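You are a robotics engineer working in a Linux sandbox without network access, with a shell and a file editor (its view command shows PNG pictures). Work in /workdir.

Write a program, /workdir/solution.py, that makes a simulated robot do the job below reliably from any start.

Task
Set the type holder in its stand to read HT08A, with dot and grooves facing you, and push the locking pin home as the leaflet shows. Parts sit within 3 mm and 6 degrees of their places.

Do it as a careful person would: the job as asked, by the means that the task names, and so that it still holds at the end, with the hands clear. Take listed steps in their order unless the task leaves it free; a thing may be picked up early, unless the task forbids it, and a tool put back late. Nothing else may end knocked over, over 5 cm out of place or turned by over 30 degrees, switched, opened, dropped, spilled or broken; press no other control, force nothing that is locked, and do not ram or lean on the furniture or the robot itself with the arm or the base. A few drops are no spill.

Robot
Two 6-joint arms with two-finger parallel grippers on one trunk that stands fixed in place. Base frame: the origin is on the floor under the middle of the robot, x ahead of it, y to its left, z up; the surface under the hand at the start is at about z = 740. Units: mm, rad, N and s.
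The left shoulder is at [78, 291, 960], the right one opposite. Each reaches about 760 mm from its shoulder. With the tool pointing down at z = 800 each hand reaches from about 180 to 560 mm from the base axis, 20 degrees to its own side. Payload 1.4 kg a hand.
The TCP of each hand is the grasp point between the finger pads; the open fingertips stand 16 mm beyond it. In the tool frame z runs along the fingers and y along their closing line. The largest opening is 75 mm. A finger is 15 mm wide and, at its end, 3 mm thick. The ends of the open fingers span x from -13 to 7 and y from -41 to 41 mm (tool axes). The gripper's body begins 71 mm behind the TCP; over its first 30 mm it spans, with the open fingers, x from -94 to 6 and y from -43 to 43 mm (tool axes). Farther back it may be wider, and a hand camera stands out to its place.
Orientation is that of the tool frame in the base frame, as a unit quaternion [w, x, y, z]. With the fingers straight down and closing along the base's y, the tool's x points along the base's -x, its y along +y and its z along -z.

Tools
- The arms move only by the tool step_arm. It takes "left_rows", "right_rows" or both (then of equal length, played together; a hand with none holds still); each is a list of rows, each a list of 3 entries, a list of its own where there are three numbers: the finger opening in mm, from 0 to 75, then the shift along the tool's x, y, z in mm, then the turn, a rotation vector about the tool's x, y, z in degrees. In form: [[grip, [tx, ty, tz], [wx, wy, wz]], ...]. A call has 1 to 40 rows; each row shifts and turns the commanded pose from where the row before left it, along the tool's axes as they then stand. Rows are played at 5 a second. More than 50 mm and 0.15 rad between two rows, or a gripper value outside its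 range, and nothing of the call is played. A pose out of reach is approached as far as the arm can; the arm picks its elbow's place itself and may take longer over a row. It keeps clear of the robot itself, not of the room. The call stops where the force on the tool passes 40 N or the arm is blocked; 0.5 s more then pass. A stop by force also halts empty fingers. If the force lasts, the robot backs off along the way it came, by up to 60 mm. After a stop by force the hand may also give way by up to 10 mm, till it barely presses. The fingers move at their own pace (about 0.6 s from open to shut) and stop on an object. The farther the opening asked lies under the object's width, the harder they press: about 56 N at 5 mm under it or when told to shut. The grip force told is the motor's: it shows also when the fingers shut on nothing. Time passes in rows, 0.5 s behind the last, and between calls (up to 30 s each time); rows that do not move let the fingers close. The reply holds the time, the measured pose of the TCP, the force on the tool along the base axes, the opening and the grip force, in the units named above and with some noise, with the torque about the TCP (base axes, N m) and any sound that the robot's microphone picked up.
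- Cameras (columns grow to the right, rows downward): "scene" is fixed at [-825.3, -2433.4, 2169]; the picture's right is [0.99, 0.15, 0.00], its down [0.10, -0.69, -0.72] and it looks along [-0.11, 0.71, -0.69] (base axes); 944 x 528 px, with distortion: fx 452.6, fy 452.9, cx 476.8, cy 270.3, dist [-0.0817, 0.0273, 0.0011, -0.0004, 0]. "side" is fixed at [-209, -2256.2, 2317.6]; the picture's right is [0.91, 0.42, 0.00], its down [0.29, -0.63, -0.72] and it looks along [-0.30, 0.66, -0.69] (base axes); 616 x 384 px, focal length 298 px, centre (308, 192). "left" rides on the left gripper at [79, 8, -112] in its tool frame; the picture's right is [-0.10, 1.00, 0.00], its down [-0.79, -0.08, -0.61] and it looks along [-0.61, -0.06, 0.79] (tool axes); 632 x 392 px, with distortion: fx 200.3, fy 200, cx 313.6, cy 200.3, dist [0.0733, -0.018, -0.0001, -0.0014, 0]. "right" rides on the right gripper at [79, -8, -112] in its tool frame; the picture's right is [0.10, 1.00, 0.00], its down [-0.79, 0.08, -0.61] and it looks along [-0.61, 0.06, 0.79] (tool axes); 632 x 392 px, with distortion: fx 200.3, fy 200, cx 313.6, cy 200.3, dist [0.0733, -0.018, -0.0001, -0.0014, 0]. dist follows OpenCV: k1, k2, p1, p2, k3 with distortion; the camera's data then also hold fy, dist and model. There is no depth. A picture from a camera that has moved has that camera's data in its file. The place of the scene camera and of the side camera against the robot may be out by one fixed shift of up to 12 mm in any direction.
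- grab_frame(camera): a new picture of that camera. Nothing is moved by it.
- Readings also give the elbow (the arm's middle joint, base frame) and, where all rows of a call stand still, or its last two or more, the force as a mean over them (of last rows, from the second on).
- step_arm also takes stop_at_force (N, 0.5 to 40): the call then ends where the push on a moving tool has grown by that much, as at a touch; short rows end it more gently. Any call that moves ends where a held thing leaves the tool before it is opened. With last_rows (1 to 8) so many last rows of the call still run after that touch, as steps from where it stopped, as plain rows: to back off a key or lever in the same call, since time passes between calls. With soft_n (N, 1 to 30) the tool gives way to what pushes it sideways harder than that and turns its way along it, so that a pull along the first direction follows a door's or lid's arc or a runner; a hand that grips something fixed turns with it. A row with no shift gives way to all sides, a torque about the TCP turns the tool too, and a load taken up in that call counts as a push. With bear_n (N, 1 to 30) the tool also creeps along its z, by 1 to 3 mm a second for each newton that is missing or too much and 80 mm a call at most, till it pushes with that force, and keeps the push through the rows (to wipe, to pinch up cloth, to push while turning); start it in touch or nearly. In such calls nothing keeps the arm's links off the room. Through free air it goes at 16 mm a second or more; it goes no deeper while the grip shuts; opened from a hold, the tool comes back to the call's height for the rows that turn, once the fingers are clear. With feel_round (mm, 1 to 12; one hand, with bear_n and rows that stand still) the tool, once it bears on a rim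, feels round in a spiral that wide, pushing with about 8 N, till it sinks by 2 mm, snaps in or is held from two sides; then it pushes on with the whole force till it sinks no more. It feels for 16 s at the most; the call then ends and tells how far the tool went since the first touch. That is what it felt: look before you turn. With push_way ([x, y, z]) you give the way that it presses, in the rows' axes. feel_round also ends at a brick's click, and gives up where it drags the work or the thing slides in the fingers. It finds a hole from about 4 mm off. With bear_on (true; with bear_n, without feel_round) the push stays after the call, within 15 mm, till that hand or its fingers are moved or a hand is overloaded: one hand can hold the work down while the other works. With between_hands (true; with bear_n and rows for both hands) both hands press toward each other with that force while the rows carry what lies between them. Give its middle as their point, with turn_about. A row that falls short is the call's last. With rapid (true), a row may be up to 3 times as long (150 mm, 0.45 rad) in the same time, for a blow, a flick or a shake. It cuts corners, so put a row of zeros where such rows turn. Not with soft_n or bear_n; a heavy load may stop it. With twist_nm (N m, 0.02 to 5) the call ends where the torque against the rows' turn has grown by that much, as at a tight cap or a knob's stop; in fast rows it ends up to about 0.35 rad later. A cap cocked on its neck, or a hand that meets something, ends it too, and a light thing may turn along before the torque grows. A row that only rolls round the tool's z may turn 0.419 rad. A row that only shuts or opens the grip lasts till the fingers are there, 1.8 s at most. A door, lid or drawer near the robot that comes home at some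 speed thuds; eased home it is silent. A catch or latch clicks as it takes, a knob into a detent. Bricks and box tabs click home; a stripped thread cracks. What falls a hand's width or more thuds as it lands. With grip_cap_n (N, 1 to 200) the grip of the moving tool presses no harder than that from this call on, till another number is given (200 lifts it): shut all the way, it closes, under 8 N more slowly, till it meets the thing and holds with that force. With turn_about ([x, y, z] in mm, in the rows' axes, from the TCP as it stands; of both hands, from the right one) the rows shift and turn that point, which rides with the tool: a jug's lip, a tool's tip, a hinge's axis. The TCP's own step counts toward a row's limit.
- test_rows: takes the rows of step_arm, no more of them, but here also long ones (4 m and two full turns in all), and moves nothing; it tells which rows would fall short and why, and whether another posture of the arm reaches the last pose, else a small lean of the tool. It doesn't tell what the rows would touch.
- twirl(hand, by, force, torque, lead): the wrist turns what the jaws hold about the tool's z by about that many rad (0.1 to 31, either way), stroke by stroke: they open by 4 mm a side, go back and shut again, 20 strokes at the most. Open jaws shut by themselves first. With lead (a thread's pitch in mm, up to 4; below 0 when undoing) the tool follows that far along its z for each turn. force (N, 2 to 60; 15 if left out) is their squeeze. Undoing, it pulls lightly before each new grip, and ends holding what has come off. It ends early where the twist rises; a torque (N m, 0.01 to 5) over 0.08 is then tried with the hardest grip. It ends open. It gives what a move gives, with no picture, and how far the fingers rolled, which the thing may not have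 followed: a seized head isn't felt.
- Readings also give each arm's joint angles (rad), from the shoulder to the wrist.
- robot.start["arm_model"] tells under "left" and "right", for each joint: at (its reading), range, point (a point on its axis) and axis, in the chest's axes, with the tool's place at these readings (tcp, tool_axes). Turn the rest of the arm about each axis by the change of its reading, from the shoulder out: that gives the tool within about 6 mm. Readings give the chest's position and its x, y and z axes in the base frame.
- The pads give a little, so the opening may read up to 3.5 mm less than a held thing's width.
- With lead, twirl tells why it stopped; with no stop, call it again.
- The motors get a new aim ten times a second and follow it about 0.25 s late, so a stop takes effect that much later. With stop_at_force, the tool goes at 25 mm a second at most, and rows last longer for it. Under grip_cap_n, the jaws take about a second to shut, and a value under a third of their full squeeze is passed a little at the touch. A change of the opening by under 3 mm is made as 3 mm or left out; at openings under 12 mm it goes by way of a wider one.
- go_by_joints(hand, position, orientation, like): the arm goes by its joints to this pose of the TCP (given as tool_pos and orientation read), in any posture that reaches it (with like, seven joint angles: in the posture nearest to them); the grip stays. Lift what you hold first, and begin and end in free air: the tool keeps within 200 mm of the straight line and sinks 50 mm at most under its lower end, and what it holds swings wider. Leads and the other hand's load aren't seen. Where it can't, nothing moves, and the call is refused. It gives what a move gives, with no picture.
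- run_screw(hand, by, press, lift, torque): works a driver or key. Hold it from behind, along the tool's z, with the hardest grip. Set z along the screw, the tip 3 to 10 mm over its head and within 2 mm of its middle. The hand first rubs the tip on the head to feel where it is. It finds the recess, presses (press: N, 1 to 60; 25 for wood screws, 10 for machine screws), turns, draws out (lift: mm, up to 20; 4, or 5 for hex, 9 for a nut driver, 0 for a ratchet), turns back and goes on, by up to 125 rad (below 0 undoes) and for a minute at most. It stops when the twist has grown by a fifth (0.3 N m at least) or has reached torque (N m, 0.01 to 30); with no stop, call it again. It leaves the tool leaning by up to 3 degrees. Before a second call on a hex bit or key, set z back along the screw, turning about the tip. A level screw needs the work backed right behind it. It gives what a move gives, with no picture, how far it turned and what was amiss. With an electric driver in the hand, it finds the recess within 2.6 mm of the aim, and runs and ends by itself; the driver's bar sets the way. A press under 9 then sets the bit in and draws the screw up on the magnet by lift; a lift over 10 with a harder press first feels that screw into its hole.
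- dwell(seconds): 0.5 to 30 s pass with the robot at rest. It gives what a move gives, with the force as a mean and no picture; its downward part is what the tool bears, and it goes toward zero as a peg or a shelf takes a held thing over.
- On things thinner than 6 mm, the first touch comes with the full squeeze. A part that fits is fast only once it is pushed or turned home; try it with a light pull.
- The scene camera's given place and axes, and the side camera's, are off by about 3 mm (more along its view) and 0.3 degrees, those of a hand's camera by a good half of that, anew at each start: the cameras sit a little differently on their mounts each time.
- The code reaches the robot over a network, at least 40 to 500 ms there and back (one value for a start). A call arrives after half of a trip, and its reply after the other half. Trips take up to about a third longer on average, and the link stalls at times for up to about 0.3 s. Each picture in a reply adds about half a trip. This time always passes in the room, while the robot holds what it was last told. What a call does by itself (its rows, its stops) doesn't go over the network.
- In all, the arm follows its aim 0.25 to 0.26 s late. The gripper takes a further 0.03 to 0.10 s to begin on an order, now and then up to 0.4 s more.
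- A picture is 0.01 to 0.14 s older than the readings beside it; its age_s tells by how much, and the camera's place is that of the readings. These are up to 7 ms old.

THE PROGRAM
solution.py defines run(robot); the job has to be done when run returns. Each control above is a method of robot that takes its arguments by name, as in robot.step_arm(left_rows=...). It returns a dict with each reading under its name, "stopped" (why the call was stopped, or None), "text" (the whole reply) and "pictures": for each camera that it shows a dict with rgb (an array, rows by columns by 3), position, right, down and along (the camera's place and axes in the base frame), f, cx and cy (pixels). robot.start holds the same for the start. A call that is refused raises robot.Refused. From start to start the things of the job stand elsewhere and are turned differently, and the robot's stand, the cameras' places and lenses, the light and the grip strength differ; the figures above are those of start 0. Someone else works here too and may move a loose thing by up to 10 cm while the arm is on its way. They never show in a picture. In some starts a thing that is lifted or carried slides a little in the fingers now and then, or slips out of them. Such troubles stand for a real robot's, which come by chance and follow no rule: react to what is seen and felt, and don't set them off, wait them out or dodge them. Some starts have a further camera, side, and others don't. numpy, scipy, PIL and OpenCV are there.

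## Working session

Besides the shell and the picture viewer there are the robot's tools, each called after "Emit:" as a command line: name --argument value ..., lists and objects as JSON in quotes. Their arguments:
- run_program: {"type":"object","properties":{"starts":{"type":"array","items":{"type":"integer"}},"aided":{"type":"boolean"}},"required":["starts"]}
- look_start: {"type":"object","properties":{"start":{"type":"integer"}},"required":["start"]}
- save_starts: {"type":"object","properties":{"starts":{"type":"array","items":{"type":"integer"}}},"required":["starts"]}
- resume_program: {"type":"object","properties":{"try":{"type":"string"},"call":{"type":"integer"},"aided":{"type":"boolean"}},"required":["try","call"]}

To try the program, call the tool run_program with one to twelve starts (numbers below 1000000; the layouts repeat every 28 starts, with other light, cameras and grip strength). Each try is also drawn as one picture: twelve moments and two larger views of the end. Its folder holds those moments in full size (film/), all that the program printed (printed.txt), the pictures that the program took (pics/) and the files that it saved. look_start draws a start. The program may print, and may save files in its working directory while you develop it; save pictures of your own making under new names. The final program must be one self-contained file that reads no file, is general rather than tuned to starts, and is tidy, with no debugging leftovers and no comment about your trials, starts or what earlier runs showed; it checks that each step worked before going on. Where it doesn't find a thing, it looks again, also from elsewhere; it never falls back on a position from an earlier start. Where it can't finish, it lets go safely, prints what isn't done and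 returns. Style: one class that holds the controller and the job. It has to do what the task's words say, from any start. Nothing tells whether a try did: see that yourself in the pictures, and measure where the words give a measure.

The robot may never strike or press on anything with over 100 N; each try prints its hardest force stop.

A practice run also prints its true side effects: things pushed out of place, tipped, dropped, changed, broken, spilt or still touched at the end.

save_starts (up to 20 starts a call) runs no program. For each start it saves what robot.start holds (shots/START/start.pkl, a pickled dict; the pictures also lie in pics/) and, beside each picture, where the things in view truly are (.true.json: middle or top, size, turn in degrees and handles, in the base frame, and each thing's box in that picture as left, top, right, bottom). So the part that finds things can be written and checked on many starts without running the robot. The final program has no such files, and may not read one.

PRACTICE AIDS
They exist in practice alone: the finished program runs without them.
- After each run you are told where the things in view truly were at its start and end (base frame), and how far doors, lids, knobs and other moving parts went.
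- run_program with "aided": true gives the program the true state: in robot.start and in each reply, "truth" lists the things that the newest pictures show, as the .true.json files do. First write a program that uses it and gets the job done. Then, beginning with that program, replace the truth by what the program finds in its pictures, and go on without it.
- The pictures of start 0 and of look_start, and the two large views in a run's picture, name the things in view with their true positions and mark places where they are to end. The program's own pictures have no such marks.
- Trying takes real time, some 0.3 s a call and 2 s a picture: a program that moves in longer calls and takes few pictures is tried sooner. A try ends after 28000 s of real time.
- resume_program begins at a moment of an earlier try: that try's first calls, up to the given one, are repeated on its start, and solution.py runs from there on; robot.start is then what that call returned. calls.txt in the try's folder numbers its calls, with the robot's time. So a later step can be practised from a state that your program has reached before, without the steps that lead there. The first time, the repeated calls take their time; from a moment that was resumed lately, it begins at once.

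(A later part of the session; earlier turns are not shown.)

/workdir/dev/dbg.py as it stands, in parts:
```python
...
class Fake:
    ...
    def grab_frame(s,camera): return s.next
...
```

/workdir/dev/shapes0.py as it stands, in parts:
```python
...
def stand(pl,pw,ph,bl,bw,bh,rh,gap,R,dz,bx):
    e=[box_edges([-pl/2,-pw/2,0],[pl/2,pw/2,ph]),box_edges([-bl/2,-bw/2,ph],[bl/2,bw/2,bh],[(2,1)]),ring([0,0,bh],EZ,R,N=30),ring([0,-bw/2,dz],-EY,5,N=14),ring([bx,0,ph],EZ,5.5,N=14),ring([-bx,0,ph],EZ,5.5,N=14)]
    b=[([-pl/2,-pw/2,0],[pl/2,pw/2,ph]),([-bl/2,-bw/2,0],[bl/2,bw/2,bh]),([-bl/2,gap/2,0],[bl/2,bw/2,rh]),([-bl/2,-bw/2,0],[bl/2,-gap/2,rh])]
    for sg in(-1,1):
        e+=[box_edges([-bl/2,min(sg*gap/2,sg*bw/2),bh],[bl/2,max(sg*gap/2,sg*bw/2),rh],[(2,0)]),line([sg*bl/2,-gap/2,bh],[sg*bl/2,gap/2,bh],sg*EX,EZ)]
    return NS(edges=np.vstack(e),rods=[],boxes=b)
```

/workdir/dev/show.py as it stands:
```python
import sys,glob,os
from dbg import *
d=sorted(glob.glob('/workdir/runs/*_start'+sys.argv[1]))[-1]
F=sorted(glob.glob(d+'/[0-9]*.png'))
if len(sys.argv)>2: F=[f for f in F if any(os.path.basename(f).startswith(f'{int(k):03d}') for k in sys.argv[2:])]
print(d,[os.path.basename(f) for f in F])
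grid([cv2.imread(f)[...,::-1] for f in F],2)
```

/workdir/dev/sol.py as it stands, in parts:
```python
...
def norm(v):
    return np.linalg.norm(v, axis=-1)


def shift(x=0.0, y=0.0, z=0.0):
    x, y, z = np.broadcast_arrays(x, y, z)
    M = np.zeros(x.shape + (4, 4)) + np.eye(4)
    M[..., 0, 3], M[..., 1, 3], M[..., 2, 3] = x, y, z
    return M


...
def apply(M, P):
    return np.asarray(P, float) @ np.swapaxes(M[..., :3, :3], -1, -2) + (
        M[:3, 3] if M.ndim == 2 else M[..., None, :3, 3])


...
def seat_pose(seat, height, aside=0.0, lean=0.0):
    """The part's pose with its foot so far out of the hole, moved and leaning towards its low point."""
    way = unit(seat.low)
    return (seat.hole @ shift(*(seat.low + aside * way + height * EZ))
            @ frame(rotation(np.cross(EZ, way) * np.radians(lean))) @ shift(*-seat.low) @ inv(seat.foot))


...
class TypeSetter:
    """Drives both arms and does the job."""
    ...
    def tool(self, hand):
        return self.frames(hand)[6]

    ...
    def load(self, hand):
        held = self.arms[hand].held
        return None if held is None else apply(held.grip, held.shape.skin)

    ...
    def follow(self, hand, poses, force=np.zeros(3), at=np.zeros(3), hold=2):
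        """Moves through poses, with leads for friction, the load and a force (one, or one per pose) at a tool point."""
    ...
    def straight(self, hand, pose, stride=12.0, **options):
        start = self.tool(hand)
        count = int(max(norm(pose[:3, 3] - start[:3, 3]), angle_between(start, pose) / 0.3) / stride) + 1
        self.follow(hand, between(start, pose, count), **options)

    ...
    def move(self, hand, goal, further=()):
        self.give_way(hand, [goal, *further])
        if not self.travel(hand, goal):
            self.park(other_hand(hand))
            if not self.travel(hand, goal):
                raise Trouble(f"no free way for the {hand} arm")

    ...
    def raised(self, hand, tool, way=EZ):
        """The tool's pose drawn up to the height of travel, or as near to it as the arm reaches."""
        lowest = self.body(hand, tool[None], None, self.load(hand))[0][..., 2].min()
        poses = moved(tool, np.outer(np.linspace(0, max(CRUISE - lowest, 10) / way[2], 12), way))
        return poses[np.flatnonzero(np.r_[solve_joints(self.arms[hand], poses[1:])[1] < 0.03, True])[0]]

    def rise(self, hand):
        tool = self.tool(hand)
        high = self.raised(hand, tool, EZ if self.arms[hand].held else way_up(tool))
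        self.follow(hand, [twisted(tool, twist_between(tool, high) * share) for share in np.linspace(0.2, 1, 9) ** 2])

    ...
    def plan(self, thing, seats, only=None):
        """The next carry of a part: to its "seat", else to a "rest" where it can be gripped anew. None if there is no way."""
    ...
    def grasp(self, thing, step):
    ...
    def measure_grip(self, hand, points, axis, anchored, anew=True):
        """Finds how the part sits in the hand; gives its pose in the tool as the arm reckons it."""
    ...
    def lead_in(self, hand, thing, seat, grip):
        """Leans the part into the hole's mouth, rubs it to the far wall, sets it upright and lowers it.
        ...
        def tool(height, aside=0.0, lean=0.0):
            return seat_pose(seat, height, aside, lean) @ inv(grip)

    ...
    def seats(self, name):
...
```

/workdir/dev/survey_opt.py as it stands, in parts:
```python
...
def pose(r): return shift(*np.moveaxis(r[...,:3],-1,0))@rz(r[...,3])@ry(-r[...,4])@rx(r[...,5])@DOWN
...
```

```bash
cd /workdir; cat > S <<'E'
#!/bin/bash
# summary of a run: S start [lines]
./L $1 'stock|!!|rest|NONE|False|find|inspect|end|Error' | cut -c1-${3:-125} | sed -E 's/\] x\[.*\] z\[[^]]*\]/]/' | awk '{k=$0; sub(/^\[[^]]*\]/,"",k); if(c[k]++<1) print}' | head -${2:-22}
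E
chmod +x S; ./S 6; ./S 7; ./S 8 30; ./S 14 30; ./L 8 'place|grip' | head -14
```

```text
runs/053_start6
[42 t107] stock holder:0.54 pin:0.58 T:0.69 8:0.67 X:0.73 V:0.74 0:0.66 M:0.69 H:0.53 unread 1 stand [424.03  50.34 738.09] [
[78 t218] plan NONE H [205.27  -5.22 761.62] [ 0.01 -0.16 39.77]
[78 t218] !! no way to grip the type H
[79 t253] end 294
runs/053_start7
[42 t94] stock holder:0.70 pin:0.60 T:0.80 X:0.79 A:0.69 8:0.78 M:0.77 V:0.78 0:0.81? H:0.74 unread 0 stand [572.1  144.6  73
[42 t94] plan NONE H [511.6  177.   746.32] [-89.82  -0.13  87.43]
[42 t94] !! no way to grip the type H
[43 t130] end 135
runs/053_start8
[42 t90] stock holder:0.64 pin:0.64 A:0.77 V:0.80 H:0.83 X:0.78 T:0.70 M:0.72 0:0.67? unread 1 stand [524.65  95.94 740.6 ] [
[42 t90] plan T left c13.2 o30 [ 3. -0.  0.] rest [380.  360.  761.5] [ 0.  0. 90.]
[94 t208]   lead False [-1.1 0.8 0.4]-3 [1.3 -6.2 -1.5]-2 [-0.6 -4.8 1.3]-5
[95 t210] !! the holder didn't go in
[112 t236]   lead False [-0.5 1.4 -0.5]-3 [0.1 -7.9 0.8]-5 [-2.9 -2.8 0.9]-5
[220 t437]   inspect 0 True a0.67 e92 [611.08 180.03 761.16] [   0.25   -0.19 -123.48]
[220 t437] plan 0 left c16.6 o30 [0. 0. 6.] rest [440.  340.  761.5] [0. 0. 0.]
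[276 t537]   lead False [-2.2 3.5 2.1]1 [2.4 -6.2 2.9]-1 [4.1 -3.4 3.6]-1
[277 t540] !! the type 0 didn't go in
[294 t566]   lead False [-3.1 1.7 -1.8]3 [7.1 -6.3 -2.3]1 [6.5 -4.8 0.7]1
[310 t593]   lead False [-2.8 2.5 0.9]1 [1.7 -9.6 -1.0]-1 [2.2 -5.5 0.9]-0
[348 t670]   inspect 8 False a0.79 e4 [589.1  162.26 745.71] [-134.33   87.03 -130.06]
[348 t670]   find 8 False unread 1
[348 t670] plan 8 left c34.4 o30 [-3.  0.  0.] rest [340. 300. 747.] [-0. 90.  0.]
[350 t678] !! the type 8 is not where it was
[394 t796]   inspect 8 False a0.70 e2 [587.46 160.09 746.49] [-170.22   89.92 -172.31]
[394 t796] plan 8 left c36.2 o30 [-3.  0.  0.] rest [340. 300. 747.] [-0. 90.  0.]
[421 t846]   inspect 8 True a0.63 e20 [340. 300. 747.] [-0. 90.  0.]
[421 t846]   find 8 [340. 300. 747.] [-0. 90.  0.] unread 0
[454 t902]   lead False [-1.1 -2.8 0.7]3 [9.5 6.7 5.5]-1 [6.7 2.6 0.7]2
[455 t904] !! the type 8 didn't go in
[472 t932]   lead False [-2.5 0.9 -2.3]3 [6.2 -7.0 -3.4]1 [5.4 -4.6 0.7]1
[530 t1029]   lead False [-3.1 -1.0 0.5]3 [8.3 -10.0 -1.3]-2 [3.1 -3.4 0.7]-0
[531 t1032] !! the type A didn't go in
[548 t1059]   lead False [-1.7 0.3 0.7]0 [3.7 -11.9 -2.5]-2 [2.3 -4.0 0.9]-0
[574 t1106] plan pin left c22.5 o30 [6. 0. 2.] rest [320.   -11.98 747.66] [  0.   -2.9 -
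[591 t1142] plan NONE pin [320.21 -18.04 867.52] [ -1.   -29.12 -88.24]
[591 t1142] !! no way to grip the pin
[592 t1146] plan NONE pin [321.72 -18.98 878.55] [ -0.74 -29.36 -88.54]
runs/053_start14
[42 t86] stock holder:0.57 pin:0.65 V:0.81 X:0.83 M:0.74 T:0.73 H:0.80 A:0.61 8:0.74 unread 1 stand [467.34  48.12 739.15] [ 
[51 t134] !! the left arm stopped short: stopped in row 9 (left hand): the held thing left the tool; the commanded pose is no
[63 t149]   find holder [547.07 275.11 804.86] [   0.04    0.16 -112.39] unread 1
[81 t182] plan holder left c12.4 oinf [ 14.75   0.24 -19.11] rest [340. 300. 807.] [  0.   0. -
[125 t252]   lead False [-1.5 2.2 -2.4]-3 [-3.2 -5.1 -2.3]-3 [-1.7 -4.4 -0.9]-0
[126 t254] !! the holder didn't go in
[139 t275]   lead False [0.0 1.8 -2.4]-2 [-1.9 -6.9 -1.1]-4 [0.4 -6.2 -0.4]-1
[157 t302]   lead False [-1.0 3.5 -0.6]-4 [-4.1 -6.3 -1.5]-5 [-3.1 -4.3 0.8]-0
[256 t472]   lead False [2.4 6.9 1.5]2 [5.0 -3.0 0.3]-2 [5.3 -3.2 -2.3]-0 [6.2 -2.7 -4.5]14
[257 t474] !! the type T didn't go in
[274 t499] !! the left arm stopped short: stopped in row 2 (left hand): the force on the tool passed its limit at 42 N (the r
[309 t566]   inspect 0 True a0.75 e47 [463.48 -36.69 746.32] [120.3   89.93  27.48]
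[309 t566]   find 0 [463.48 -36.69 746.32] [120.3   89.93  27.48] unread 0
[309 t566] plan 0 right c25.1 o30 [-3.  0. 18.] rest [ 420.  -160.   761.5] [  0.   0. -4
[373 t676]   lead False [0.3 3.6 -2.2]3 [2.1 -3.1 -5.2]1 [2.3 -2.2 -2.2]4 [2.8 -2.4 -3.9]17
[374 t678] !! the type 0 didn't go in
[391 t706]   lead False [-1.9 2.9 0.9]11 [1.2 -0.3 -1.0]6 [5.3 -2.3 2.3]12
[415 t754]   lead False [-4.3 -0.1 -2.9]-0 [4.8 -10.7 -6.6]-1 [6.4 -8.0 -5.1]4
[433 t783]   lead False [-5.7 0.6 -4.2]0 [0.9 -7.6 -6.5]-2 [6.4 -8.7 -6.5]6
[435 t788] plan 0 left c14.8 oinf [-0.63  0.12  9.89] rest [380.  300.  761.5] [ 0.  0. 9
[449 t823] !! the type 0 is not where it was
[460 t840]   find 0 False unread 1
[467 t875]   inspect 0 False a0.72 e-23 [381.44 260.63 746.27] [-84.22 -89.93 171.23]
[467 t875]   find 0 False unread 0
[519 t1025]   inspect 0 True a0.75 e25 [363.41 315.61 746.44] [-104.26   89.91  -15.42]
[519 t1025]   find 0 [363.41 315.61 746.44] [-104.26   89.91  -15.42] unread 0
[519 t1025] plan 0 left c26.5 o30 [ -3.   0. -10.] rest [300. 280. 747.] [-0. 90.  0.]
[569 t1114]   lead False [-0.7 -3.6 -2.2]0 [6.7 9.9 2.0]-1 [6.1 3.7 -2.1]2
[610 t1180] !! the left arm stopped short: stopped in row 8 (left hand): the held thing left the tool; the commanded pose is 
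runs/053_start8
[44 t124]   place m140 [1.6 0.8 2.1 -0.1 -0.3 0.0] a0.65 n79 [0.3 -0.2 0.1 0.1 0.2 -3.0]
[46 t126]   place m120 [2.2 1.0 2.2 -0.1 -0.2 0.1] a0.70 n79 [0.4 0.1 0.0 -0.0 0.1 0.1]
[58 t147]   grip w13.2 a0.53 anch 0.00/64 slip [0.3 0.2 0.6 -0.1 -0.5 0.0] corr [-2.0 -1.0 -0.8 -0.0 -0.2 0.2]
[68 t166]   place m78 [0.4 -2.2 1.6 -0.7 -0.0 -0.1] a0.76 n189 [-0.3 0.3 0.1 -0.1 -0.2 0.1]
[70 t167]   place m64 [0.2 -2.5 2.1 -0.9 -0.1 -0.0] a0.77 n189 [-0.2 0.1 0.0 -0.1 -0.0 -0.1]
[82 t189]   grip w26.9 a0.60 anch 0.60/129 0.60/24 slip [-0.9 0.5 -2.4 0.5 -0.4 0.0] corr [0.2 -0.9 -0.3 0.3 -0.3 0.3]
[85 t191]   grip w26.9 a0.67 anch 0.60/89 0.55/23 slip [0.2 0.1 -0.7 0.2 0.1 0.2] corr [0.9 -0.6 -1.1 0.3 -0.1 0.2]
[100 t216]   grip w26.9 a0.65 anch 0.64/108 0.60/21 slip [0.0 -0.1 -0.2 0.3 0.1 -0.1] corr [-1.6 -0.5 0.4 0.6 -0.4 0.2]
[103 t219]   grip w26.9 a0.58 anch 0.64/93 0.58/20 slip [-0.2 0.1 -0.1 0.3 0.0 0.0] corr [1.0 0.1 -0.3 0.4 -0.3 0.1]
[118 t245]   grip w26.9 a0.61 anch 0.63/100 0.59/21 slip [0.3 -0.1 0.4 0.0 0.0 0.0] corr [-2.0 -0.9 0.2 0.5 -0.4 -0.1]
[121 t248]   grip w26.9 a0.59 anch 0.66/92 0.59/20 slip [-0.2 0.1 -0.4 0.2 0.1 0.1] corr [1.2 -0.3 -0.1 0.5 -0.3 0.3]
[142 t291]   place m162 [1.4 0.1 -0.7 0.6 -0.2 -0.1] a0.80 n90 [0.2 -0.4 -0.1 -0.3 -0.1 0.9]
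[144 t293]   place m106 [1.1 -1.0 0.2 0.6 -0.2 -0.2] a0.77 n90 [0.5 -0.5 -0.3 -0.2 -0.1 0.5]
```

```bash
cd /workdir; ./L 8 'plan|grip|lead|seat' 049 | sed -n '4,8p' | cut -c1-150; ./L 8 'plan|grip|lead|seat' | sed -n '4,14p' | cut -c1-150; cd dev; python3 show.py 8 85 103
```

```text
[61 t155] plan holder left c4.8 o43 [  0.    0.  -13.5] x[ 1. -0.  0.] z[ 0. -0. -1.] low [-0. -9. -0.]
[80 t186]   grip w26.9 a0.60 anch [0.6, 0.6] slip [-1.7  0.4 -1.4  0.4 -0.5 -0.1] corr [-0.4 -1.2 -0.1 -0.  -0.2  0.2]
[83 t188]   grip w26.9 a0.61 anch [0.59, 0.55] slip [-0.1  0.1 -0.3  0.3  0.2  0.1] corr [ 1.5 -0.9 -0.7  0.  -0.2  0.2]
[94 t210]   lead True [0.9 1. -3.4]-2 [1.7 -2.7 -7.8]-6 [0.4 -1.9 -4.3]-3 [1.  -1.7 -13.2]-3 [0.5 -0.9 -40.3]5
[102 t226]   seat a0.67 [0.65, 0.51] [ 0.8  0.3 -0.9  0.1  0.1 -0. ] 
[66 t160] plan holder left c4.8 o43 [  0.    0.  -13.5] x[ 1. -0.  0.] z[ 0. -0. -1.] low [-0.0 -9.0 -0.0]
[82 t189]   grip w26.9 a0.60 anch 0.60/129 0.60/24 slip [-0.9 0.5 -2.4 0.5 -0.4 0.0] corr [0.2 -0.9 -0.3 0.3 -0.3 0.3]
[85 t191]   grip w26.9 a0.67 anch 0.60/89 0.55/23 slip [0.2 0.1 -0.7 0.2 0.1 0.2] corr [0.9 -0.6 -1.1 0.3 -0.1 0.2]
[94 t208]   lead False [-1.1 0.8 0.4]-3 [1.3 -6.2 -1.5]-2 [-0.6 -4.8 1.3]-5
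[96 t213] plan holder left c5.3 oinf [  0.75   0.32 -16.61] x[1. 0. 0.] z[ 0. -0. -1.] low [-0.0 -9.0 -0.0]
[100 t216]   grip w26.9 a0.65 anch 0.64/108 0.60/21 slip [0.0 -0.1 -0.2 0.3 0.1 -0.1] corr [-1.6 -0.5 0.4 0.6 -0.4 0.2]
[103 t219]   grip w26.9 a0.58 anch 0.64/93 0.58/20 slip [-0.2 0.1 -0.1 0.3 0.0 0.0] corr [1.0 0.1 -0.3 0.4 -0.3 0.1]
[112 t236]   lead False [-0.5 1.4 -0.5]-3 [0.1 -7.9 0.8]-5 [-2.9 -2.8 0.9]-5
[114 t241] plan holder left c9.5 oinf [  0.87   0.18 -16.94] x[1. 0. 0.] z[ 0. -0. -1.] low [-0.0 -9.0 -0.0]
[118 t245]   grip w26.9 a0.61 anch 0.63/100 0.59/21 slip [0.3 -0.1 0.4 0.0 0.0 0.0] corr [-2.0 -0.9 0.2 0.5 -0.4 -0.1]
[121 t248]   grip w26.9 a0.59 anch 0.66/92 0.59/20 slip [-0.2 0.1 -0.4 0.2 0.1 0.1] corr [1.2 -0.3 -0.1 0.5 -0.3 0.3]
/workdir/runs/053_start8 ['085_grip.png', '103_grip.png']
```

View /workdir/pics/m.png

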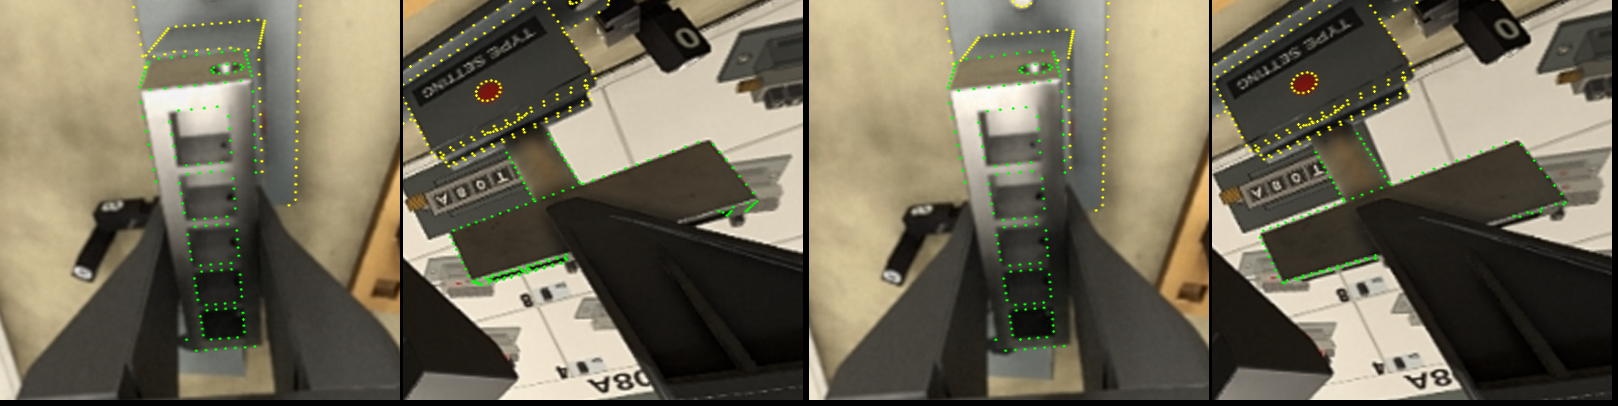

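```bash
cd /workdir; sed -n '83,92p' runs/049_start8/calls.txt | cut -c1-200; echo; sed -n '85,95p' runs/053_start8/calls.txt | cut -c1-200; for r in 048 049 051 053; do echo $r; cat runs/${r}_*/log.txt | grep ' lead ' | awk '{print $4}' | sort | uniq -c | tr '\n' ' '; done; diff <(sed -n '/def follow/,/def travel/p' src/m_ctrl.py) <(sed -n '/def follow/,/def travel/p' dev/sol.py) | head -3; cat dev/ins.py | head -60
```

```text
83 188.7 s grab_frame
84 190.5 s step_arm
85 191.5 s step_arm
86 192.5 s step_arm
87 193.6 s step_arm
88 194.6 s step_arm
89 195.6 s step_arm
90 197.6 s step_arm
91 202.2 s step_arm
92 204.9 s step_arm

85 191.5 s grab_frame
86 193.4 s step_arm
87 194.4 s step_arm
88 195.4 s step_arm
89 196.4 s step_arm
90 197.4 s step_arm
91 198.4 s step_arm
92 200.5 s step_arm
93 205.1 s step_arm
94 207.8 s step_arm
95 210.1 s step_arm
048
      1 False       6 True 049
      3 False      21 True 051
      6 True 053
     18 False       1 None      11 True T=j.parts[NAME]; seats=j.seats(NAME); st=j.plan(T,seats); j.pick(T,st); hand=st.hand; seat=st.seat
axis,mouth,grip=seat.hole[:3,2],seat.hole[:3,3],T.grip
j.move(hand,j.raised(hand,seat_pose(seat,seat.hover,2,seat.lean)@inv(grip)))
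for k,par in CASES:
  seat=seats[k]; seat.__dict__.update(par); lean=seat.lean; print(seat.low,par)
  for h,aside in ((seat.hover,2),(6,-1.7)):
    j.straight(hand,seat_pose(seat,h,aside,lean)@inv(grip),8); grip=TypeSetter.measure_grip(j,hand,[mouth+2*axis,apply(T.pose@seat.foot,-EZ)],axis,True,h==seat.hover)
  for e in ERRS:
    j.lead_in(hand,T,seat,grip@shift(*e))
    j.follow(hand,[j.tool(hand)]); j.straight(hand,seat_pose(seat,8,0,0)@inv(grip),8); j.straight(hand,seat_pose(seat,8,-1,lean)@inv(grip),10)
```

```bash
cd /workdir; cat > dev/leads.py <<'E'
import re,glob,sys,numpy as np
np.set_printoptions(precision=1,suppress=True,linewidth=160)
num=lambda s:[float(x) for x in re.findall(r'-?\d+\.?\d*',s)]
for pat in sys.argv[1:]:
    R=[]
    for f in sorted(glob.glob(f'/workdir/runs/{pat}_*/log.txt')):
        for l in open(f):
            if ' plan ' in l and 'low' in l: low=np.array(num(l.split('low')[1])); name=l.split()[3]; hand=l.split()[4]
            if ' grip ' in l: g=num(l.split('slip')[1])
            if ' lead ' in l and 'None' not in l:
                v=num(l.split('lead')[1]); w=low[:2]/np.linalg.norm(low[:2]); n=np.array([-w[1],w[0]])
                R.append([name=='holder','True' in l,np.dot(v[:2],w),np.dot(v[:2],n),v[2],v[3],np.dot(v[4:6],w),np.dot(v[4:6],n),v[6],g[8]])
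    R=np.array(R)
    for h in (0,1):
        for ok in (0,1):
            m=(R[:,0]==h)&(R[:,1]==ok)
            if m.any(): print(pat,'holder' if h else 'type  ','ok  ' if ok else 'fail',m.sum(),R[m,2:].mean(0),R[m,2:].std(0))
E
python3 dev/leads.py '0[45][891]' 053; grep -n "def follow" -A17 src/m_ctrl.py | grep -n "weight"; git -C /workdir status 2>/dev/null | head -1; ./L 14 'plan|grip|lead|seat' | sed -n '12,20p' | cut -c1-140
```

```text
4:228-        weight = arm.held.shape.weight if arm.held else 0.0
13:237-                      + weight * jacobian(frames, apply(frames[6], 15 * EZ))[2]) / 1000
[131 t260]   grip w26.8 a0.47 anch 0.68/109 0.53/99 slip [-1.6 -0.1 0.4 -0.1 0.3 -0.1] corr [3.9 -0.9 -5.0 0.2 0.1 0.5]
[134 t262]   grip w26.8 a0.45 anch 0.60/100 0.48/100 slip [0.0 -0.1 -0.4 0.1 0.4 0.1] corr [2.5 -2.5 -1.6 0.8 -0.1 0.6]
[139 t275]   lead False [0.0 1.8 -2.4]-2 [-1.9 -6.9 -1.1]-4 [0.4 -6.2 -0.4]-1
[141 t280] plan holder left c7.0 oinf [ -2.97   0.1  -11.88] x[-1.  0. -0.] z[ 0. -0. -1.] low [-0.0 -9.0 -0.0]
[145 t284]   grip w26.8 a0.48 anch 0.70/109 0.50/96 slip [0.0 0.1 -0.3 0.1 -0.5 0.1] corr [4.3 -0.4 -4.5 0.1 0.0 0.4]
[148 t286]   grip w26.8 a0.45 anch 0.67/102 0.44/98 slip [0.1 -0.1 -0.3 0.2 0.2 -0.1] corr [4.7 -0.8 -1.9 0.4 0.6 0.1]
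[157 t302]   lead False [-1.0 3.5 -0.6]-4 [-4.1 -6.3 -1.5]-5 [-3.1 -4.3 0.8]-0
[159 t307] plan holder left c10.1 oinf [ -2.84   0.17 -12.52] x[-1. -0. -0.] z[ 0.  0. -1.] low [-0.0 -9.0 -0.0]
[163 t311]   grip w26.8 a0.39 anch 0.65/110 0.52/99 slip [0.2 -0.0 -0.8 -0.1 -0.2 0.0] corr [3.4 -0.3 -5.0 0.3 0.2 0.1]Traceback (most recent call last):
  File "/workdir/dev/leads.py", line 9, in <module>
    if ' grip ' in l: g=num(l.split('slip')[1])
                            ~~~~~~~~~~~~~~~^^^
IndexError: list index out of range
```

```bash
cd /workdir; sed -i "s/if ' grip ' in l:/if ' slip ' in l:/" dev/leads.py; python3 dev/leads.py '0[45][891]' 053; cd dev; python3 show.py 14 148 ; ls ../runs/053_start14/*grip.png | xargs -n1 basename | tr '\n' ' '
```

```text
0[45][891] type   fail 4 [-3.6 -0.1 -2.6  2.5  5.8  1.1 -2.  -1.6] [1.4 2.9 1.  1.7 3.8 0.8 2.  1.5]
0[45][891] type   ok   27 [-3.4 -0.8 -2.3  4.3  2.3  0.6 -3.4 -0.7] [1.  0.9 1.8 2.5 0.9 1.  2.6 1.2]
0[45][891] holder ok   6 [-2.  -0.3 -2.6 -0.8  2.8 -0.4 -3.7 -1.8] [1.9 1.1 2.5 3.5 0.5 2.  3.4 0.9]
053 type   fail 13 [-3.  -0.4 -0.6  2.3  8.3 -1.7 -1.5 -2.2] [0.9 2.6 1.9 2.8 3.4 2.6 3.4 2. ]
053 type   ok   8 [-3.2 -0.8 -2.3  3.8  2.2 -0.5 -4.1 -1.7] [1.3 1.4 2.3 3.1 1.5 0.7 4.3 1.2]
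053 holder fail 5 [-1.9 -0.8 -1.1 -3.   6.5 -1.6 -1.1 -1.2] [0.9 0.5 1.1 0.6 0.9 2.  1.  0.5]
053 holder ok   3 [-1.5 -0.1 -3.3 -0.3  3.4  0.8 -4.5 -1.6] [1.2 0.8 2.2 5.2 1.2 1.5 3.3 1.2]
/workdir/runs/053_start14 ['148_grip.png']
080_grip.png 087_grip.png 113_grip.png 116_grip.png 131_grip.png 134_grip.png 145_grip.png 148_grip.png 163_grip.png 166_grip.png 203_grip.png 206_grip.png 243_grip.png 246_grip.png 262_grip.png 267_grip.png 280_grip.png 283_grip.png 328_grip.png 358_grip.png 363_grip.png 379_grip.png 382_grip.png 398_grip.png 405_grip.png 408_grip.png 421_grip.png 424_grip.png 440_grip.png 533_grip.png 556_grip.png 561_grip.png 575_grip.png 578_grip.png 
```

```bash
cd /workdir; ./L 8 CK | sed -n '2,6p'; python3 -c "
import json,glob
t=json.load(open(glob.glob('shots/8/pics/*left*.true.json')[0]))['things'][0]; print(t)"; cat > dev/todo.py <<'E'
name='holder'; T=j.parts[name]; seats=j.seats(name); st=j.plan(T,seats); j.grasp(T,st); j.rise(st.hand); hand=st.hand; seat=st.seat
axis,mouth=seat.hole[:3,2],seat.hole[:3,3]; TRUE=shift(520,100,740)@rz(-90); mid=np.array([0,0,-33.5 if name=='holder' else 0])
def rel(P): return apply(inv(j.stand.pose)@P,mid)
def truth():
    j.robot.grab_frame(camera=hand); return apply(inv(TRUE),j.robot.T[name]['centre'])
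def report(tag,grip):
    t=truth(); g0=T.grip; out=[]
    for tab in (j.table,None):
        keep,j.table=j.table,tab; g=TypeSetter.measure_grip(j,hand,[mouth+2*axis,apply(T.pose@seat.foot,-EZ)],axis,True,False); out.append(f1(rel(j.tool(hand)@g)-t)); j.table=keep; T.grip=g0
    print(tag,'believed-true',f1(rel(j.tool(hand)@grip)-t),'aligned',out[0],'plain',out[1])
fol=j.follow
for rep in range(2):
    grip=T.grip
    if rep==0: j.move(hand,j.raised(hand,seat_pose(seat,seat.hover,2,seat.lean)@inv(grip)))
    for h,aside in ((seat.hover,2),(6,-1.5)):
        j.straight(hand,seat_pose(seat,h,aside,seat.lean)@inv(grip),8); grip=TypeSetter.measure_grip(j,hand,[mouth+2*axis,apply(T.pose@seat.foot,-EZ)],axis,True,h==seat.hover); report(h,grip)
    def spy(hand,poses,force=np.zeros(3),*a,**k):
        TypeSetter.follow(j,hand,poses,force,*a,**k)
        if np.any(force): P=inv(seat.hole)@j.tool(hand)@grip@seat.foot; report(f1(apply(P,seat.low)-seat.low),grip)
    j.follow=spy; print(TypeSetter.lead_in(j,hand,T,seat,grip)); del j.follow
    j.straight(hand,seat_pose(seat,8,0,0)@inv(grip),6)
E
```

```text
[42 t90] == CK holder
[66 t160] == CK holder
[96 t213] == CK holder
[114 t241] == CK holder
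[140 t285] == CK H
{'name': 'type holder', 'centre': [492.0, 332.0, 773.0], 'size': [94.0, 27.0, 67.0], 'yaw': 169.0, 'tilt': 0, 'foot_top_z': [740.0, 807.0], 'box': [355, 171, 380, 215]}
```

Emit:
resume_program --try "053_start8" --call 66 --aided true

```text
start 8: the program ran to its end; ended at 266 s after 109 calls; force stops 0; side effects: type holder is still touched; picture: runs/054_start8/film.png
truly, at the start (base frame, mm): type holder middle [492.0, 332.0, 773.0], turned 169.0 degrees; figure eight type middle [583.0, 167.0, 747.0], turned -179.0 degrees; letter a type middle [485.0, -152.0, 761.0], turned -39.0 degrees; letter h type middle [466.0, -38.0, 761.0], turned -68.0 degrees; figure zero type middle [605.0, 185.0, 761.0], turned -119.0 degrees; letter t type middle [511.0, 162.0, 769.0], turned -125.0 degrees; locking pin middle [395.0, 71.0, 759.0], turned 80.0 degrees; large collet middle [365.0, -345.0, 760.0], turned -90.0 degrees; knurled nut middle [370.0, -425.0, 752.0], turned -90.0 degrees; letter v type middle [383.0, 226.0, 767.0], turned -99.0 degrees; small collet middle [365.0, -280.0, 760.0], turned -90.0 degrees; letter x type middle [368.0, 135.0, 767.0], turned -99.0 degrees; letter m type middle [421.0, 173.0, 767.0], turned -99.0 degrees; type block middle [395.0, 154.0, 748.0], turned -99.0 degrees; medium collet middle [365.0, -215.0, 760.0], turned -90.0 degrees; chuck body middle [455.0, -218.0, 779.0], turned -90.0 degrees
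truly, at the end (base frame, mm): type holder middle [522.0, 101.0, 829.0], turned -90.0 degrees; figure eight type middle [583.0, 167.0, 747.0], turned -179.0 degrees; letter a type middle [485.0, -152.0, 761.0], turned -39.0 degrees; letter h type middle [466.0, -38.0, 761.0], turned -68.0 degrees; figure zero type middle [605.0, 185.0, 761.0], turned -119.0 degrees; letter t type middle [373.0, 363.0, 761.0], turned 90.0 degrees; locking pin middle [395.0, 71.0, 759.0], turned 80.0 degrees; pin rest middle [400.0, -45.0, 752.0], turned -90.0 degrees; letter m type middle [421.0, 173.0, 767.0], turned -99.0 degrees; type block middle [395.0, 154.0, 748.0], turned -99.0 degrees; letter x type middle [368.0, 135.0, 767.0], turned -99.0 degrees; holder block middle [550.0, 250.0, 759.0], turned -90.0 degrees; letter v type middle [383.0, 226.0, 767.0], turned -99.0 degrees; medium collet middle [365.0, -215.0, 760.0], turned -90.0 degrees; chuck body middle [455.0, -218.0, 779.0], turned -90.0 degrees; leaflet middle [792.0, 149.0, 873.0], turned -100.0 degrees
```

```bash
cd /workdir && ls && ls src dev && wc -l src/*.py && cat dev/todo.py && ./L 8 | tail -80
```

```text
L
S
dev
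mont.py
pics
runs
shots
solution.py
src
start0
summ.py
dev:
__pycache__
ba0.py
base.py
build.py
cal.py
ck
dbg.py
ed.py
ed2.py
edge.py
err11.pkl
exp.py
ins.py
kin.py
leads.py
loader.py
mem.py
par11.pkl
plot.py
rect.py
shapes0.py
shots.py
show.py
sol.py
sub.py
survey_opt.py
t5.py
t6.py
t7.py
t8.py
tmp1.py
tmp2.py
tmp3.py
tmp4.py
tmp5.py
todo.py
trunk.pkl
vis0.py
xb.py
xi.py

src:
a_geom.py
b_cam.py
c_hand.py
d_shape.py
e_room.py
f_read.py
g_hold.py
m_ctrl.py
n_find.py
p_plan.py
q_job.py
   203 src/a_geom.py
   209 src/b_cam.py
   127 src/c_hand.py
   287 src/d_shape.py
   278 src/e_room.py
   160 src/f_read.py
    90 src/g_hold.py
   300 src/m_ctrl.py
   158 src/n_find.py
   106 src/p_plan.py
   356 src/q_job.py
  2274 total
name='holder'; T=j.parts[name]; seats=j.seats(name); st=j.plan(T,seats); j.grasp(T,st); j.rise(st.hand); hand=st.hand; seat=st.seat
axis,mouth=seat.hole[:3,2],seat.hole[:3,3]; TRUE=shift(520,100,740)@rz(-90); mid=np.array([0,0,-33.5 if name=='holder' else 0])
def rel(P): return apply(inv(j.stand.pose)@P,mid)
def truth():
    j.robot.grab_frame(camera=hand); return apply(inv(TRUE),j.robot.T[name]['centre'])
def report(tag,grip):
    t=truth(); g0=T.grip; out=[]
    for tab in (j.table,None):
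        keep,j.table=j.table,tab; g=TypeSetter.measure_grip(j,hand,[mouth+2*axis,apply(T.pose@seat.foot,-EZ)],axis,True,False); out.append(f1(rel(j.tool(hand)@g)-t)); j.table=keep; T.grip=g0
    print(tag,'believed-true',f1(rel(j.tool(hand)@grip)-t),'aligned',out[0],'plain',out[1])
fol=j.follow
for rep in range(2):
    grip=T.grip
    if rep==0: j.move(hand,j.raised(hand,seat_pose(seat,seat.hover,2,seat.lean)@inv(grip)))
    for h,aside in ((seat.hover,2),(6,-1.5)):
        j.straight(hand,seat_pose(seat,h,aside,seat.lean)@inv(grip),8); grip=TypeSetter.measure_grip(j,hand,[mouth+2*axis,apply(T.pose@seat.foot,-EZ)],axis,True,h==seat.hover); report(h,grip)
    def spy(hand,poses,force=np.zeros(3),*a,**k):
        TypeSetter.follow(j,hand,poses,force,*a,**k)
        if np.any(force): P=inv(seat.hole)@j.tool(hand)@grip@seat.foot; report(f1(apply(P,seat.low)-seat.low),grip)
    j.follow=spy; print(TypeSetter.lead_in(j,hand,T,seat,grip)); del j.follow
    j.straight(hand,seat_pose(seat,8,0,0)@inv(grip),6)
runs/054_start8
resume 160.3 /workdir/dev/ck/run/8_160.3.pkl
[66 t160] plan holder left c4.8 o43 [  0.    0.  -13.5] x[ 1. -0.  0.] z[ 0. -0. -1.] low [-0.0 -9.0 -0.0]
[68 t166]   place m77 [0.5 -2.0 1.7 -0.7 0.1 -0.1] a0.76 n189 [-0.2 0.5 0.1 -0.1 -0.1 -0.0]
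[70 t167]   place m68 [0.4 -1.1 2.1 -0.3 -0.1 -0.0] a0.77 n189 [-0.3 0.0 -0.1 -0.1 -0.0 -0.1]
25.0 believed-true [-0.3 -0.3 -0.3] aligned [-0.2 -0.6 -0.2] plain [-0.5 -0.2 -1.2]
6 believed-true [-0.0 0.1 -0.8] aligned [-0.3 0.2 -0.7] plain [-0.4 0.6 -0.9]
[-2.2 -2.1 -3.9] believed-true [0.9 -1.0 -3.9] aligned [0.0 0.0 -2.2] plain [0.4 0.7 -0.7]
[1.5 -6.3 -2.6] believed-true [1.0 -2.0 -4.5] aligned [0.1 -0.4 -2.3] plain [-0.0 0.5 -2.3]
[1.6 -5.7 -0.5] believed-true [1.5 -1.4 -1.6] aligned [0.0 0.8 1.6] plain [0.5 0.4 1.6]
False
25.0 believed-true [-0.4 0.3 -0.5] aligned [-0.3 0.6 -0.4] plain [-0.4 1.1 -1.0]
6 believed-true [0.7 0.1 0.7] aligned [0.5 0.3 -0.0] plain [0.5 0.4 0.1]
[-0.9 0.2 -0.4] believed-true [1.2 -0.1 0.5] aligned [0.2 0.3 -0.0] plain [0.3 0.4 -0.1]
[1.2 -2.6 -4.2] believed-true [1.2 -1.9 -3.2] aligned [0.3 0.6 -3.3] plain [0.4 1.4 -1.4]
[-0.6 -1.5 -2.4] believed-true [-0.4 -1.7 0.7] aligned [0.4 -0.3 0.7] plain [0.4 -0.0 0.8]
[-1.0 -0.8 -13.9] believed-true [-0.8 -0.7 -0.9] aligned [0.1 0.2 0.3] plain [0.0 0.3 0.0]
[0.6 -1.0 -39.6] believed-true [1.5 -1.0 -1.6] aligned [0.9 0.1 1.5] plain [0.8 0.4 1.1]
True
[175 t266] end 112
```

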